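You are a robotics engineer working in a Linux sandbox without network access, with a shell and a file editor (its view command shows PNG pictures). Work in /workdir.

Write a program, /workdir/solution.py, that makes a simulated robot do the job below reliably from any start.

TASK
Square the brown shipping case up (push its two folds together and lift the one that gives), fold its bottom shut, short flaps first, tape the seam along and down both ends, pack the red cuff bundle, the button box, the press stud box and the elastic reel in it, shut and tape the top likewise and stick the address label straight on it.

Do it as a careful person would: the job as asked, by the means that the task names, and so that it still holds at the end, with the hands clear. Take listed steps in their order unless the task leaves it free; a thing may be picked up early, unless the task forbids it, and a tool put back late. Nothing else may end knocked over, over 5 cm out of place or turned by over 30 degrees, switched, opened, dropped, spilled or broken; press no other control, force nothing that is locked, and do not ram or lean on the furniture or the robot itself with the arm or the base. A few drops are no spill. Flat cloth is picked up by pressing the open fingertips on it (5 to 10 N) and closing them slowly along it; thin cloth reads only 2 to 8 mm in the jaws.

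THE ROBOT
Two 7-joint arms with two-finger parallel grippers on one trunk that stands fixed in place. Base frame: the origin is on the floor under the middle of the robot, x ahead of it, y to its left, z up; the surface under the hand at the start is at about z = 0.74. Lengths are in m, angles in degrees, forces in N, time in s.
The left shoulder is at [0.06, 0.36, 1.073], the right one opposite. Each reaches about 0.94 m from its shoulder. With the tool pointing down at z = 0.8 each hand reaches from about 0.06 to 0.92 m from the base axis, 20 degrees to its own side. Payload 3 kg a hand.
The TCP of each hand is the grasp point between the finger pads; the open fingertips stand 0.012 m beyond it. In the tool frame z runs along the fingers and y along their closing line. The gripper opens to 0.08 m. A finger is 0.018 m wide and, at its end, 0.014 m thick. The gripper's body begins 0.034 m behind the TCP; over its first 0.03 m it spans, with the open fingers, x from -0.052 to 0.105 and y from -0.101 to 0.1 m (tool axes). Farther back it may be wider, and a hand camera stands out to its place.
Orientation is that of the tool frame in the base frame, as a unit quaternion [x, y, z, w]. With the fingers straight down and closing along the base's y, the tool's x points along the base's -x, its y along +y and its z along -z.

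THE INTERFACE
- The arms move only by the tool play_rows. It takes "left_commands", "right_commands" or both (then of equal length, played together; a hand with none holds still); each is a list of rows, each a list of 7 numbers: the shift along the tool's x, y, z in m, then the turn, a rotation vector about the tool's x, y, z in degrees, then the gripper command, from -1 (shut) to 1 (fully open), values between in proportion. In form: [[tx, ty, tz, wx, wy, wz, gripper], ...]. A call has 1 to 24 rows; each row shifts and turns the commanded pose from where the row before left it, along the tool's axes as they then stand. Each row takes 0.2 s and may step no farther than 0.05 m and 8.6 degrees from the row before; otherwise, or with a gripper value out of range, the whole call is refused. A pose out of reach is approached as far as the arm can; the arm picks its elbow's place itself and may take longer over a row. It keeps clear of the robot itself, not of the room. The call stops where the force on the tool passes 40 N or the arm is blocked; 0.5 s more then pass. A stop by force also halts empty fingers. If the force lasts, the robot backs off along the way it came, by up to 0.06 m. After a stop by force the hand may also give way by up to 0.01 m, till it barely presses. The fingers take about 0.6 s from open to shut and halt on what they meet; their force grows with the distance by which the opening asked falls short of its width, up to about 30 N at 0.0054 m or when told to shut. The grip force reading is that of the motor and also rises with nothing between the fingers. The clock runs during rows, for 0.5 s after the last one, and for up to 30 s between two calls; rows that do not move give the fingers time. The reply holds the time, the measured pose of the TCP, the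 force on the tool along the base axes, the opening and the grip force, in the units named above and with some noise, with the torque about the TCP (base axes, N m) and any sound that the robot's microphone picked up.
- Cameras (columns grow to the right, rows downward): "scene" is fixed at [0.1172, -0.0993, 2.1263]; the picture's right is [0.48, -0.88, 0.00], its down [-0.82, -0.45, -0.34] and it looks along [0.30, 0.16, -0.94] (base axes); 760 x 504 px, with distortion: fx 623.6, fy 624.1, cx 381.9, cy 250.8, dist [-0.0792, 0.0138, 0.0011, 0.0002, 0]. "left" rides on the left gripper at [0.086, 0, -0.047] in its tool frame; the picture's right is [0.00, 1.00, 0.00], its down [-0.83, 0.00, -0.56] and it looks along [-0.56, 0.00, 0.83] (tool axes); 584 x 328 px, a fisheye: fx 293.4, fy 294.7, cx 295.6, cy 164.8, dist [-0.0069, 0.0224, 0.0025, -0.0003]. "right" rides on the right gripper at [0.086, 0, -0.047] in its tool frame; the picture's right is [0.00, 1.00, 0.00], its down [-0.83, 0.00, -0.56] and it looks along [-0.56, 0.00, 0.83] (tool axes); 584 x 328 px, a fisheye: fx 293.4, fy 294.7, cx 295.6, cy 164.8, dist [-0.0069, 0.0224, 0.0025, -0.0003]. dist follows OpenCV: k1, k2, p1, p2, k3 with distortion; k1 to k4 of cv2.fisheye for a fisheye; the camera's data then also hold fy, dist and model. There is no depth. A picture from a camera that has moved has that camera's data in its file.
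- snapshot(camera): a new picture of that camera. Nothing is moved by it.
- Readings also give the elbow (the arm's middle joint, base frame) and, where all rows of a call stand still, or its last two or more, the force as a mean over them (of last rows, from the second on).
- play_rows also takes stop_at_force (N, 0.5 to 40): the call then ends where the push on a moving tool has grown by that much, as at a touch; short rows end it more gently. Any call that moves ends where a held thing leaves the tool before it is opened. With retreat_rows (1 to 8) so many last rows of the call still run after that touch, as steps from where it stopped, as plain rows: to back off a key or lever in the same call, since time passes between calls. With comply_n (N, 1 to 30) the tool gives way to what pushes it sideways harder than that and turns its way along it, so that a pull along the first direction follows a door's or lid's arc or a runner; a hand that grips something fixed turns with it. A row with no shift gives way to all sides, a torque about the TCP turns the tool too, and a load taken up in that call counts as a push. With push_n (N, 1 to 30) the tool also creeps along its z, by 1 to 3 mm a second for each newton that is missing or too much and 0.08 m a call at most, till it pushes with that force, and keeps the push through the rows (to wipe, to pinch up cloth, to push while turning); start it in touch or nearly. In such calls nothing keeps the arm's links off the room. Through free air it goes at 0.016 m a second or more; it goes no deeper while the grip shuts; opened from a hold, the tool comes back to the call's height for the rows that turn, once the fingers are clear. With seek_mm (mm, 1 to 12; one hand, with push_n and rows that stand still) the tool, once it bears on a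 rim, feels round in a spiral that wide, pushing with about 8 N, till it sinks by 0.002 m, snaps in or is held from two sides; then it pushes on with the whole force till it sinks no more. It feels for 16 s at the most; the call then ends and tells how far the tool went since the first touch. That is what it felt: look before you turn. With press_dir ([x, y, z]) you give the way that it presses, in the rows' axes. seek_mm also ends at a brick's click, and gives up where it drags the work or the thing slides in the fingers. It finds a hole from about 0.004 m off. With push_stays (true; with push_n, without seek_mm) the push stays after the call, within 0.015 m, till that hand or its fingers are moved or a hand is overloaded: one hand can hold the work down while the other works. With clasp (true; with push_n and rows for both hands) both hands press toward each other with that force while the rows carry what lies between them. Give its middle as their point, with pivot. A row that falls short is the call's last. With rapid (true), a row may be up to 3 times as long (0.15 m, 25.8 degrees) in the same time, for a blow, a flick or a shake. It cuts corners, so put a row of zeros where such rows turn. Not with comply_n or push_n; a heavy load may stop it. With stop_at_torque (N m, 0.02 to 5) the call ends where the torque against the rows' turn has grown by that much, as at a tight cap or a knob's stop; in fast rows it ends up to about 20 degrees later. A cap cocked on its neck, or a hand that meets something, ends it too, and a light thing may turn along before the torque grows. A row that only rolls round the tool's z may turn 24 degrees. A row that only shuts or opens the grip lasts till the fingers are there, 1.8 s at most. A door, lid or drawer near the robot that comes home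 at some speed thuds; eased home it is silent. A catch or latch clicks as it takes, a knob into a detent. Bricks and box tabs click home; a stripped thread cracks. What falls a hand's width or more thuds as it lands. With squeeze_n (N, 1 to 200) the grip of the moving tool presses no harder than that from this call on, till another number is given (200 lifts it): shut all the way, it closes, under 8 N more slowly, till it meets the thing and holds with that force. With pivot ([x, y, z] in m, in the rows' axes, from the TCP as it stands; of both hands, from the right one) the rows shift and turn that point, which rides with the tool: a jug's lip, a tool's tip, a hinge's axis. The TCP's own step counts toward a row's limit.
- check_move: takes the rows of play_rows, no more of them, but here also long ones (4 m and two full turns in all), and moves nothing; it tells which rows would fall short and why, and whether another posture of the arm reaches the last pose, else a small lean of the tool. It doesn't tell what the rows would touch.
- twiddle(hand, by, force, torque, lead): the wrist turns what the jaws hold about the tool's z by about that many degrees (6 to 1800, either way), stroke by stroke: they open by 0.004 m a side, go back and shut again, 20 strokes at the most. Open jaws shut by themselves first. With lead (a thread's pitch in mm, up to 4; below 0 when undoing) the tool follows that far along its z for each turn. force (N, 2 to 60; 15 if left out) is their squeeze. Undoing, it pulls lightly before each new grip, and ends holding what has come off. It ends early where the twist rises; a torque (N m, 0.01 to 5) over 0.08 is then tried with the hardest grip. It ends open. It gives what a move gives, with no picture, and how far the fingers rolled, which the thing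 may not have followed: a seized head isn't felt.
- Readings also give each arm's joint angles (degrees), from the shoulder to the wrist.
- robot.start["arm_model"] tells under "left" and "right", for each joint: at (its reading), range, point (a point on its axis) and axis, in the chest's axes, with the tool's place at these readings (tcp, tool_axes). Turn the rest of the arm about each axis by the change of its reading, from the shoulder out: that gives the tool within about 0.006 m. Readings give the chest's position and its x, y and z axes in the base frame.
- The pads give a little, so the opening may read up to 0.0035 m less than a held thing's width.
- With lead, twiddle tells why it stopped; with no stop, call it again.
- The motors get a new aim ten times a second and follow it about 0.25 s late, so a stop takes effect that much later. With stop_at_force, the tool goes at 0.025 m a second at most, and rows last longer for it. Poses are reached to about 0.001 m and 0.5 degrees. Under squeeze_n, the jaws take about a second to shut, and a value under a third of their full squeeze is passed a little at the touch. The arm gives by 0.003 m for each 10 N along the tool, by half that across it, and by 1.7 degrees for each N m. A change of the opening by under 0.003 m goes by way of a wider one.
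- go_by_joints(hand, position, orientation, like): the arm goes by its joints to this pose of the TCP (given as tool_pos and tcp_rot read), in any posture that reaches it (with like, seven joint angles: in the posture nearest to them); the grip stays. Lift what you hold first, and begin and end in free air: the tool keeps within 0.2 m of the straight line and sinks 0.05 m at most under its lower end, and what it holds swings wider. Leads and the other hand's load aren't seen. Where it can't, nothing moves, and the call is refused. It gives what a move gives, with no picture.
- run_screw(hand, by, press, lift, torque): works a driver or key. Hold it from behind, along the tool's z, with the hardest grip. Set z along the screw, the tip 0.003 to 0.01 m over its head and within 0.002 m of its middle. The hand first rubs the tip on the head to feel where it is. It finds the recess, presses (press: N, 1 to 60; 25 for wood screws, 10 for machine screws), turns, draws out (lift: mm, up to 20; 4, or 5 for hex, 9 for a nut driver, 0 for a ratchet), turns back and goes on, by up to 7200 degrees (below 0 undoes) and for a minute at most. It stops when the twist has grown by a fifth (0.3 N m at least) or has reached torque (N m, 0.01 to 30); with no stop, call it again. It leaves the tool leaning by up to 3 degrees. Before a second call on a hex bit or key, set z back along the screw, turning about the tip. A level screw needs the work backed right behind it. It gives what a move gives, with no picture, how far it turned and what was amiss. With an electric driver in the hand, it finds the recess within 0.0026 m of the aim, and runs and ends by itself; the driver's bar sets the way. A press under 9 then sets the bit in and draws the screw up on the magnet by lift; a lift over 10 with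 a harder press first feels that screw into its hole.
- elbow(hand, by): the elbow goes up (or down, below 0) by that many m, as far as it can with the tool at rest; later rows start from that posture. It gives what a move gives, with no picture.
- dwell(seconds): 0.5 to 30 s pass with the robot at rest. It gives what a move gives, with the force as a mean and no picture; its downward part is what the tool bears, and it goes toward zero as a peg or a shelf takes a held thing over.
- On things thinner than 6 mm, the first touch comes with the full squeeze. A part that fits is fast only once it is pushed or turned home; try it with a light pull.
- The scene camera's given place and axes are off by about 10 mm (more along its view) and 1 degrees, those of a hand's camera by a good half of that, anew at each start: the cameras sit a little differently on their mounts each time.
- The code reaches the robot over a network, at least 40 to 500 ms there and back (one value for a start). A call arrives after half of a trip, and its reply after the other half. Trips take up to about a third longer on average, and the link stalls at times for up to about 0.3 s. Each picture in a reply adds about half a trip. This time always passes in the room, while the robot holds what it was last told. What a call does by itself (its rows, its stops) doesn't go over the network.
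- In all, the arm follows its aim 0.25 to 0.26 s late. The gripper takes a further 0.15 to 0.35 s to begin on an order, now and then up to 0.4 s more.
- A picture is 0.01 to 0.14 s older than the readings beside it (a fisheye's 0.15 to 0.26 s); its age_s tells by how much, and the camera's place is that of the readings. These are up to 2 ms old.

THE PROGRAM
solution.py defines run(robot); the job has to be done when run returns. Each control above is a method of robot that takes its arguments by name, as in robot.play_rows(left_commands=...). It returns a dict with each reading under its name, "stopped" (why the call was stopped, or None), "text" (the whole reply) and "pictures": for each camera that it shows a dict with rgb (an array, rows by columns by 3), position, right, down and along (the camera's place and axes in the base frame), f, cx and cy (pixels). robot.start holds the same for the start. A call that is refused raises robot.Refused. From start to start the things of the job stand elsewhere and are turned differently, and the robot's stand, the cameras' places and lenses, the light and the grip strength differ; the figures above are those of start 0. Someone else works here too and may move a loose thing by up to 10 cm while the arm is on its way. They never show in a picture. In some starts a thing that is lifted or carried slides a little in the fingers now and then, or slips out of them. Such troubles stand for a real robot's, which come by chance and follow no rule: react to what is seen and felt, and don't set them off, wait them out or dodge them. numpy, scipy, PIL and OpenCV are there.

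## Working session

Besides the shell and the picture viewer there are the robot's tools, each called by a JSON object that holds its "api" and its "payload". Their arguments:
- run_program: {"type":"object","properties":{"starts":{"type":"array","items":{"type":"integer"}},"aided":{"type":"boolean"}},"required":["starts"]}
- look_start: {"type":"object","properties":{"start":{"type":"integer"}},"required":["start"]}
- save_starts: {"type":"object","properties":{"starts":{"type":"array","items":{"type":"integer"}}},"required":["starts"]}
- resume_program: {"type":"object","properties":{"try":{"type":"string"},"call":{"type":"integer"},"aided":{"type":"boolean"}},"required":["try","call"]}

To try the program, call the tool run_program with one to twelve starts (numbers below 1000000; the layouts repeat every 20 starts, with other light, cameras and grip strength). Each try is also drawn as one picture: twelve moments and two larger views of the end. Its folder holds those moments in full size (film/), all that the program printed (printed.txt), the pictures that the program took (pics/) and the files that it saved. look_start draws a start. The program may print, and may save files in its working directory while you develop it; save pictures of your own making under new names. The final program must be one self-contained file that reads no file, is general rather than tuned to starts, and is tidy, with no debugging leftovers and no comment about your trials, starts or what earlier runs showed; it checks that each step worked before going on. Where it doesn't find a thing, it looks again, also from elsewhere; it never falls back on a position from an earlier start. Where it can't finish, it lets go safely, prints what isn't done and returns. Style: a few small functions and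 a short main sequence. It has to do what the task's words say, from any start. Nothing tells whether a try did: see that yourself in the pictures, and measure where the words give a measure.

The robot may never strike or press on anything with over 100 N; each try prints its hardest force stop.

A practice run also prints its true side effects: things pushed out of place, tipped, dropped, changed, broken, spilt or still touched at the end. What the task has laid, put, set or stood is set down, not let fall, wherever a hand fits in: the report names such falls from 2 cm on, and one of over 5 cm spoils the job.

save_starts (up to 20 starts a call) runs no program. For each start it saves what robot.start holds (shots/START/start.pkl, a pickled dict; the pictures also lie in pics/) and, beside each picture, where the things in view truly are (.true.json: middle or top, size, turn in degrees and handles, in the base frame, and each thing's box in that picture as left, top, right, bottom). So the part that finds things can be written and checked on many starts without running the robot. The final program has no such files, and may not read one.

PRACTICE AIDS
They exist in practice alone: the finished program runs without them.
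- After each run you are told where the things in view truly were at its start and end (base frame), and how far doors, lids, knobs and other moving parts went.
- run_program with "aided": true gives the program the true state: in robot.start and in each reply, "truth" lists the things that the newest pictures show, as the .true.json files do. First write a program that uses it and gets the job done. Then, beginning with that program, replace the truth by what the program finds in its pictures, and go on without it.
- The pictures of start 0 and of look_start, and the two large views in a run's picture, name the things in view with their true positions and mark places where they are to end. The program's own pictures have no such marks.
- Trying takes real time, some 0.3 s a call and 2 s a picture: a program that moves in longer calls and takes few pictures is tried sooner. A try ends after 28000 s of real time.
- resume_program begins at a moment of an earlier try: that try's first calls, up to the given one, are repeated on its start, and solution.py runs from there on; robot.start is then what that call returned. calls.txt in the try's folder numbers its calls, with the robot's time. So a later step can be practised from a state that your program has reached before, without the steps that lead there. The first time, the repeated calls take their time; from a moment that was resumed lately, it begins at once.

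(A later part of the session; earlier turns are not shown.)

View /workdir/runs/054_start107/film.png

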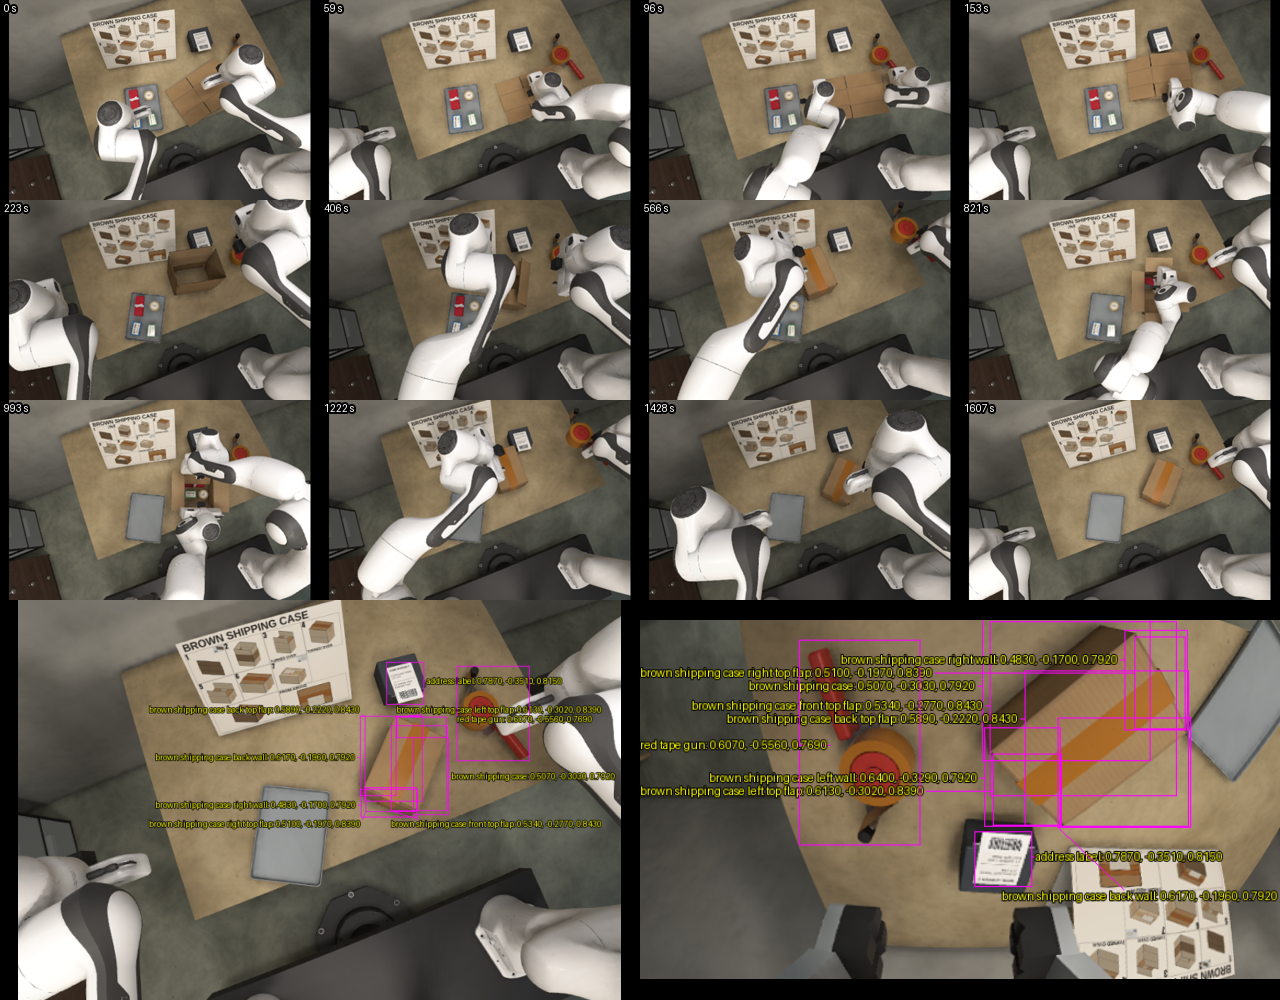

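```bash
cd /workdir && wc -l src/*.py && ls runs | tail -15
```

```text
   93 src/a_geo.py
  278 src/b_see.py
  209 src/c_arms.py
  227 src/d_ways.py
   84 src/e_plan.py
  212 src/f_bench.py
  567 src/g_job.py
  123 src/z_dev.py
 1793 total
053_start93
053_start97
053_start98
054_start103
054_start105
054_start106
054_start107
054_start108
054_start109
054_start114
054_start115
054_start116
054_start117
054_start118
054_start119
```

```bash
cd /workdir && cat src/a_geo.py src/b_see.py
```

```text
"""Squares up, tapes, packs and labels the shipping case with two arms."""
import contextlib
import itertools

import cv2
import numpy as np
from scipy.optimize import least_squares
from scipy.spatial import ConvexHull
from scipy.spatial.transform import Rotation

HANDS = ('left', 'right')
X, Y, UP = np.eye(3)
TABLE = .74


class Trouble(Exception):
    """A step did not work."""


class OutOfReach(Trouble):
    """A hand could not get to its pose."""


def check(good, what):
    if not good:
        raise Trouble(what)


# ---------------------------------------------------------------- geometry (a pose is a 4 x 4 matrix)

def vec(*v):
    return np.array(v, float)


def sind(a):
    return np.sin(np.radians(a))


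def cosd(a):
    return np.cos(np.radians(a))


def shift(*v):
    T = np.eye(4)
    T[:3, 3] = np.ravel(v)
    return T


def turn(axis, degrees):
    T = np.eye(4)
    T[:3, :3] = Rotation.from_rotvec(axis * np.radians(degrees)).as_matrix()
    return T


def spot(x, y, yaw):
    """The frame of a thing that stands on the table."""
    return shift(x, y, TABLE) @ turn(UP, yaw)


def yaw_of(T):
    return np.degrees(np.arctan2(T[1, 0], T[0, 0]))


def planar(T):
    return vec(T[0, 3], T[1, 3], yaw_of(T))


def put(T, points):
    return np.asarray(points) @ T[:3, :3].T + T[:3, 3]


def inv(T):
    return np.linalg.inv(T)


def apart(a, b):
    """Distance and angle between two poses."""
    return np.linalg.norm(a[:3, 3] - b[:3, 3]), np.degrees(Rotation.from_matrix(a[:3, :3].T @ b[:3, :3]).magnitude())


def blend(a, b, n):
    """n even steps from pose a to pose b."""
    axis = Rotation.from_matrix(a[:3, :3].T @ b[:3, :3]).as_rotvec(degrees=True)
    return [shift((b[:3, 3] - a[:3, 3]) * k / n) @ a @ turn(axis, k / n) for k in range(1, n + 1)]


def count(a, b, step, swivel):
    distance, angle = apart(a, b)
    return max(1, int(np.ceil(max(distance / step, angle / swivel) - 1e-6)))


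def lifted(T, height):
    return shift(0, 0, height) @ T


# ---------------------------------------------------------------- seeing

CAMERA = shift(.086, 0, -.047) @ turn(Y, -34) @ turn(UP, 90)


class View:
    """A picture of a hand camera; its colours are log ratios to those of the table."""

    def __init__(self, picture, hand, gap):
        self.hand, self.gap, self.rgb = hand, gap, picture['rgb']
        self.pose = np.eye(4)
        self.pose[:3] = np.c_[picture['right'], picture['down'], picture['along'], picture['position']]
        self.focal, self.centre = vec(picture['f'], picture['fy']), vec(picture['cx'], picture['cy'])
        self.lens = [*picture['dist'][::-1], 1]
        logs = np.log(cv2.GaussianBlur(self.rgb.astype(np.float32), (0, 0), .7) + 3)
        self.colour = logs @ np.float32([[1, 0, 0], [-1, -1, 1], [0, 1, 0]])

    def correct(self, mount, table):
        self.pose, self.colour = self.pose @ mount, self.colour - table
        return self

    def pixels(self, rays):
        r = np.hypot(rays[..., :1], rays[..., 1:2]) + 1e-9
        t = np.minimum(np.arctan2(r, rays[..., 2:]), 1.4)
        return rays[..., :2] * t * np.polyval(self.lens, t * t) / r * self.focal + self.centre

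    def sample(self, image, points, outside=0):
        """The image's values where a grid of points in the room is seen."""
        pixels = np.float32(self.pixels(put(inv(self.pose), points)))
        return cv2.remap(image, pixels, None, cv2.INTER_LINEAR, borderValue=(outside,) * 3)

    def weight(self, tint):
        """How much each pixel has the tint, from -1 to 1; 0 where the hand's own fingers are."""
        fingers = [np.vstack([brick((-.011, .011), (-.002, .018), (.014,)), brick((-.011, .011), (-.002, .036), (-.034,))])
                   * (1, side, 1) + (0, side * self.gap / 2, 0) for side in (1, -1)]
        hidden = draw([self.pixels(put(inv(CAMERA), finger)) for finger in fingers], self.rgb.shape[:2])
        return np.float32(np.clip(tint(*np.moveaxis(self.colour, -1, 0)), -1, 1) * (hidden == 0))


def plane(height, cell, xs=(.15, 1.15), ys=(-.8, .8)):
    x, y = np.mgrid[xs[0]:xs[1]:cell, ys[0]:ys[1]:cell]
    return np.dstack([x, y, np.full_like(x, TABLE + height)])


def table_colour(views):
    found = np.vstack([v.sample(v.colour, plane(0, .01, (.55, .72), (-.6, .6)), 99).reshape(-1, 3) for v in views])
    found = found[found[:, 2] < 6]
    colour = np.median(found, 0)
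    for _ in range(10):
        colour = found[np.hypot(*(found - colour)[:, :2].T) < .035].mean(0)
    return colour


def landmarks(view, table):
    """Rays to the picture's features, whether they lie on bare table, and their descriptors."""
    grid = plane(0, .0012)
    grey = cv2.createCLAHE(3, (4, 4)).apply(cv2.cvtColor(view.rgb, cv2.COLOR_RGB2GRAY))
    seen = view.sample(cv2.erode(np.full_like(grey, 255), np.ones((9, 9)), borderValue=0), grid)
    keys, descriptors = cv2.SIFT_create(2000, contrastThreshold=.015).detectAndCompute(view.sample(grey, grid), seen)
    points = grid[0, 0] + .0012 * np.array([[k.pt[1] - .25, k.pt[0] - .25, 0] for k in keys])
    strange = cv2.dilate(np.hypot(*(cv2.blur(view.colour, (3, 3)) - table).T[:2]).T, np.ones((9, 9)))
    rays = put(inv(view.pose), points)
    return np.c_[rays / np.linalg.norm(rays, axis=1)[:, None], view.sample(strange, points[None])[0] < .07], descriptors


def calibrate(views, tables):
    """Each camera's true place on its mount: rays to one feature must meet, on bare table at its height."""
    marks = [landmarks(v, tables[v.hand]) for v in views]
    pairs = np.array([[i, j, *marks[i][0][m.queryIdx], *marks[j][0][m.trainIdx]]
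                      for i in range(len(views)) for j in range(i)
                      for m, n in cv2.BFMatcher().knnMatch(marks[i][1], marks[j][1], k=2) if m.distance < .8 * n.distance])

    def mounts(x):
        return {hand: shift(m[:3]) @ turn(m[3:], 1) for hand, m in zip(HANDS, x.reshape(2, 6))}

    def meet(x, pairs):
        mount = mounts(x)
        A, B = np.array([v.pose @ mount[v.hand] for v in views])[pairs[:, :2].T.astype(int)]
        a, b = np.einsum('nij,nj->ni', A[:, :3, :3], pairs[:, 2:5]), np.einsum('nij,nj->ni', B[:, :3, :3], pairs[:, 6:9])
        n, base = np.cross(a, b), B[:, :3, 3] - A[:, :3, 3]
        sine = np.linalg.norm(n, axis=1) + 1e-9
        return (base * n).sum(1) / sine, A[:, 2, 3] + a[:, 2] * (np.cross(base, b) * n).sum(1) / sine ** 2 - TABLE, sine

    x, spread = np.zeros(12), np.tile([.006] * 3 + [.6] * 3, 2)
    for gate in (.02, .006, .003):
        miss, height, sine = meet(x, pairs)
        good = (abs(miss) < gate) & (sine > .15) & (abs(height - .1) < .15)
        kept, bare = pairs[good], (pairs[:, 5] * pairs[:, 9] * (abs(height) < 2 * gate))[good]

        def errors(x):
            miss, height, sine = meet(x, kept)
            return np.r_[miss / gate * 4, height * sine * bare / gate * 3, x / spread]
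        x = least_squares(errors, x, x_scale=spread, loss='soft_l1').x
    return mounts(x)


def brick(xs, ys, zs):
    return np.array([[x, y, z] for x in xs for y in ys for z in zs], float)


def drum(x, y, radius, zs):
    return np.array([[x + radius * cosd(a), y + radius * sind(a), z] for a in range(0, 360, 15) for z in zs])


def card(r, b, _):
    t = 6.5 * r - 5.1 * b
    return np.where((t < -1.1) | (.62 * r + .78 * b > .2), -.1, 2.2 * t - 1.1)


def red(r, b, _):
    return np.minimum(5 * (r - .45), 6 * (b + .15))


def neutral(r, b, _):
    return 10 * (b - .13)


def white(r, b, light):
    return np.minimum(4 * (light + .1), 14 * (b - .14))


class Thing:
    """What a thing looks like: convex solids of one tint, on average the least at least. It is sought at a height
    and at some yaws."""

    def __init__(self, name, tint, solids, height, yaws, least=.1):
        self.name, self.tint, self.solids, self.height, self.yaws, self.least = name, tint, solids, height, yaws, least


ALL_ROUND = range(-90, 90, 5)
FLAT = Thing('shipping case', card, [brick((-.107, .259), (-.125, .125), (0, .009))], .008, range(-150, -20, 3))
GUN = Thing('tape gun', red, [drum(.036, .0095, .035, (.0535,)), brick((-.151, -.026), (-.026, -.0095), (.012, .046))], .05, range(-90, 90, 4))
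LABEL = Thing('address label', white, [brick((-.057, .057), (-.038, .038), (.075,))], .075, range(-80, 80, 4))
TRAY = Thing('tray', neutral, [brick((-.1, .1), (-.135, .135), (0, .016))], .012, ALL_ROUND)
LEAFLET = Thing('leaflet', white, [brick((0, .05), (-.21, .21), (0,))], 0, range(-40, 40, 2))
CUFFS = Thing('red cuff bundle', red, [brick((-.056, .056), (-.025, .025), (.004, .04))], .035, ALL_ROUND)
BUTTONS = Thing('button box', lambda r, b, _: 5 * (b - r - .75), [brick((-.0375, .0375), (-.024, .024), (.004, .04))], .035, ALL_ROUND, -.72)
STUDS = Thing('press stud box', lambda r, b, _: 6 * (-r - b - .02), [brick((-.033, .033), (-.022, .022), (.004, .044))], .04, ALL_ROUND, -.72)
REEL = Thing('elastic reel', white, [drum(0, 0, .0178, (.048,))], .048, [0], -.99)


def draw(outlines, shape):
    image = np.zeros(shape, np.uint8)
    for outline in outlines:
        cv2.fillConvexPoly(image, cv2.convexHull(np.int32(np.round(outline * 16))), 255, cv2.LINE_AA, 4)
    return image


def search(views, thing, allowed):
    """The best match for the thing's outline in a map of the table, and how clear that match is (up to 2)."""
    cell, grid = .004, plane(thing.height, .004)
    maps = np.array([v.sample(v.weight(thing.tint), grid, np.nan) for v in views])
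    chart = np.float32(np.nansum(maps, 0) / np.maximum(np.isfinite(maps).sum(0), 1))
    if thing is not REEL:
        chart = cv2.morphologyEx(chart, cv2.MORPH_CLOSE, cv2.getStructuringElement(cv2.MORPH_ELLIPSE, (13, 13)))
    half, mask = int(max(np.hypot(*s.T[:2]).max() for s in thing.solids) / cell) + 6, allowed(grid)
    best = (-9, None)
    for yaw in thing.yaws:
        inside = np.float32(draw([put(turn(UP, yaw), s)[:, 1::-1] / cell + half for s in thing.solids], (2 * half + 1,) * 2))
        ring = cv2.dilate(inside, cv2.getStructuringElement(cv2.MORPH_ELLIPSE, (7, 7))) - inside
        match = np.where(mask, cv2.filter2D(chart, -1, inside / inside.sum() - ring / ring.sum()), -9)
        if match.max() > best[0]:
            best = (match.max(), vec(*grid.reshape(-1, 3)[match.argmax(), :2], yaw))
    return best


def climb(score, x, steps, halvings):
    """Changes one number of x at a time, by ever smaller steps, for as long as the score grows."""
    best, steps = score(x), np.diag(steps)
    for _ in range(halvings):
        for _ in range(10):
            before = best
            for step in (*steps, *-steps):
                trial = score(x + step)
                if trial > best:
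                    best, x = trial, x + step
            if best is before:
                break
        steps = steps / 2
    return x, best


def fit(views, tint, solids, x, steps, slack=.03):
    """Adjusts x until the silhouette of solids(x) covers the tint best; also gives the mean tint in it."""
    corners, windows = np.vstack(solids(x)), []
    middle = (corners.max(0) + corners.min(0)) / 2
    for view in views:
        eye = view.pose[:3, 3]
        axes = Rotation.align_vectors([middle - eye], [UP])[0].as_matrix()
        seen = (corners - eye) @ axes
        span = min(2., ((abs(seen[:, :2]).max(1) + slack) / np.maximum(seen[:, 2], .02)).max())
        across, down = np.meshgrid(*[np.linspace(-span, span, 401)] * 2)
        weight = view.sample(view.weight(tint), eye + np.dstack([across, down, np.ones_like(down)]) @ axes.T)
        windows.append((eye, axes, 200 / span, weight))

    def cover(x):
        total, area, parts = 0, 0, solids(x)
        for eye, axes, scale, weight in windows:
            seen = [(s - eye) @ axes for s in parts]
            image = draw([s[:, :2] / np.maximum(s[:, 2:], .02) * scale + 200 for s in seen], weight.shape)
            total += cv2.sumElems(cv2.multiply(weight, image, dtype=cv2.CV_32F))[0]
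            area += cv2.sumElems(cv2.multiply(abs(weight), image, dtype=cv2.CV_32F))[0]
        return total, total / max(area, 5000)

    x, (_, mean) = climb(cover, x, steps, 6)
    return x, mean


def edge_points(bricks):
    """Points along all edges of the bricks, and for each its edge's direction."""
    corners = np.array(bricks)
    first, last = np.array([(i, i + bit) for bit in (1, 2, 4) for i in range(8) if not i & bit]).T
    along = (corners[:, last] - corners[:, first]).reshape(-1, 1, 3)
    points = corners[:, first].reshape(-1, 1, 3) + np.linspace(.04, .96, 16)[:, None] * along
    return points, np.broadcast_to(along, points.shape)


def in_sight(eye, points, bricks):
    seen = np.ones(points.shape[:-1], bool)
    for corners in bricks:
        sides = corners[[4, 2, 1]] - corners[0]
        margin = .0003 / np.linalg.norm(sides, axis=1)
        start, end = ((p - corners[0]) @ inv(sides) for p in (eye, points))
        crossings = (np.array([margin, 1 - margin])[:, None, None] - start) / (end - start + 1e-12)
        seen &= crossings.min(0).max(-1) > np.minimum(crossings.max(0).min(-1), 1)
    return seen


def fit_edges(views, bricks, x, steps):
    """Adjusts x until the visible edges of bricks(x) lie on the pictures' edges; also gives how well (0 to 1)."""
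    guess, steps = x, np.array(steps)
    for blur in (4, 2, 1):
        (points, along), probes = edge_points(bricks(x)), []
        for view in views:
            seen = in_sight(view.pose[:3, 3], points, bricks(x)) & (view.sample(view.weight(lambda *_: 1), points) > .99)
            ends = [view.pixels(put(inv(view.pose), p[seen])) for p in (points, points + .02 * along)]
            normals = (ends[1] - ends[0])[:, ::-1] * (1, -1)
            image = cv2.GaussianBlur(np.log(view.rgb + np.float32(10)), (0, 0), blur) * blur
            probes += [(view, seen, normals, np.gradient(image, axis=1), np.gradient(image, axis=0))] * bool(seen.any())

        def match(x):
            points, total, length = edge_points(bricks(x))[0], 0, 1e-9
            for view, seen, normals, *slopes in probes:
                weight, at = np.hypot(*normals.T) + 1e-9, points[seen][None]
                across = sum(view.sample(slope, at)[0] * normal[:, None] for slope, normal in zip(slopes, normals.T))
                contrast = np.linalg.norm(across, axis=1) / weight
                total, length = total + weight @ (contrast / (contrast + .1)), length + weight.sum()
            return total / length - 2e-4 * (((x - guess) / steps) ** 2).sum()
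        x, worth = climb(match, x, steps * blur / 4, 3)
    return x, worth


def refit(views, thing, frame):
    """The thing's frame near a guess, and the mean tint in its silhouette there."""
    x, tint = fit(views, thing.tint, lambda x: [put(spot(*x), s) for s in thing.solids], planar(frame), (.004, .004, 4))
    return spot(*x), tint


def locate(views, thing, allowed):
    """The thing's frame on the table, or None where these views don't show it."""
    clear, x = search(views, thing, allowed)
    if thing is LEAFLET:
        return spot(*x) if clear > .35 else None
    return refit(views, thing, spot(*x))[0] if clear > .55 else None


def near(T, radius):
    return lambda grid: np.hypot(*(grid - T[:3, 3]).T[:2]).T < radius


def front_edge(views):
    """How far ahead the table begins."""
    grid = plane(0, .004, ys=(-.5, .5))
    bare = np.array([v.sample(v.weight(lambda r, b, light: np.minimum(.1 - np.hypot(r, b), light + .5)), grid, np.nan) for v in views])
    share = (bare > 0).sum((0, 2)) / np.maximum(np.isfinite(bare).sum((0, 2)), 1)
    return grid[np.argmax(np.convolve(np.minimum(share, .3), [1] * 8 + [-1] * 8, 'same')[:130]), 0, 0]
```

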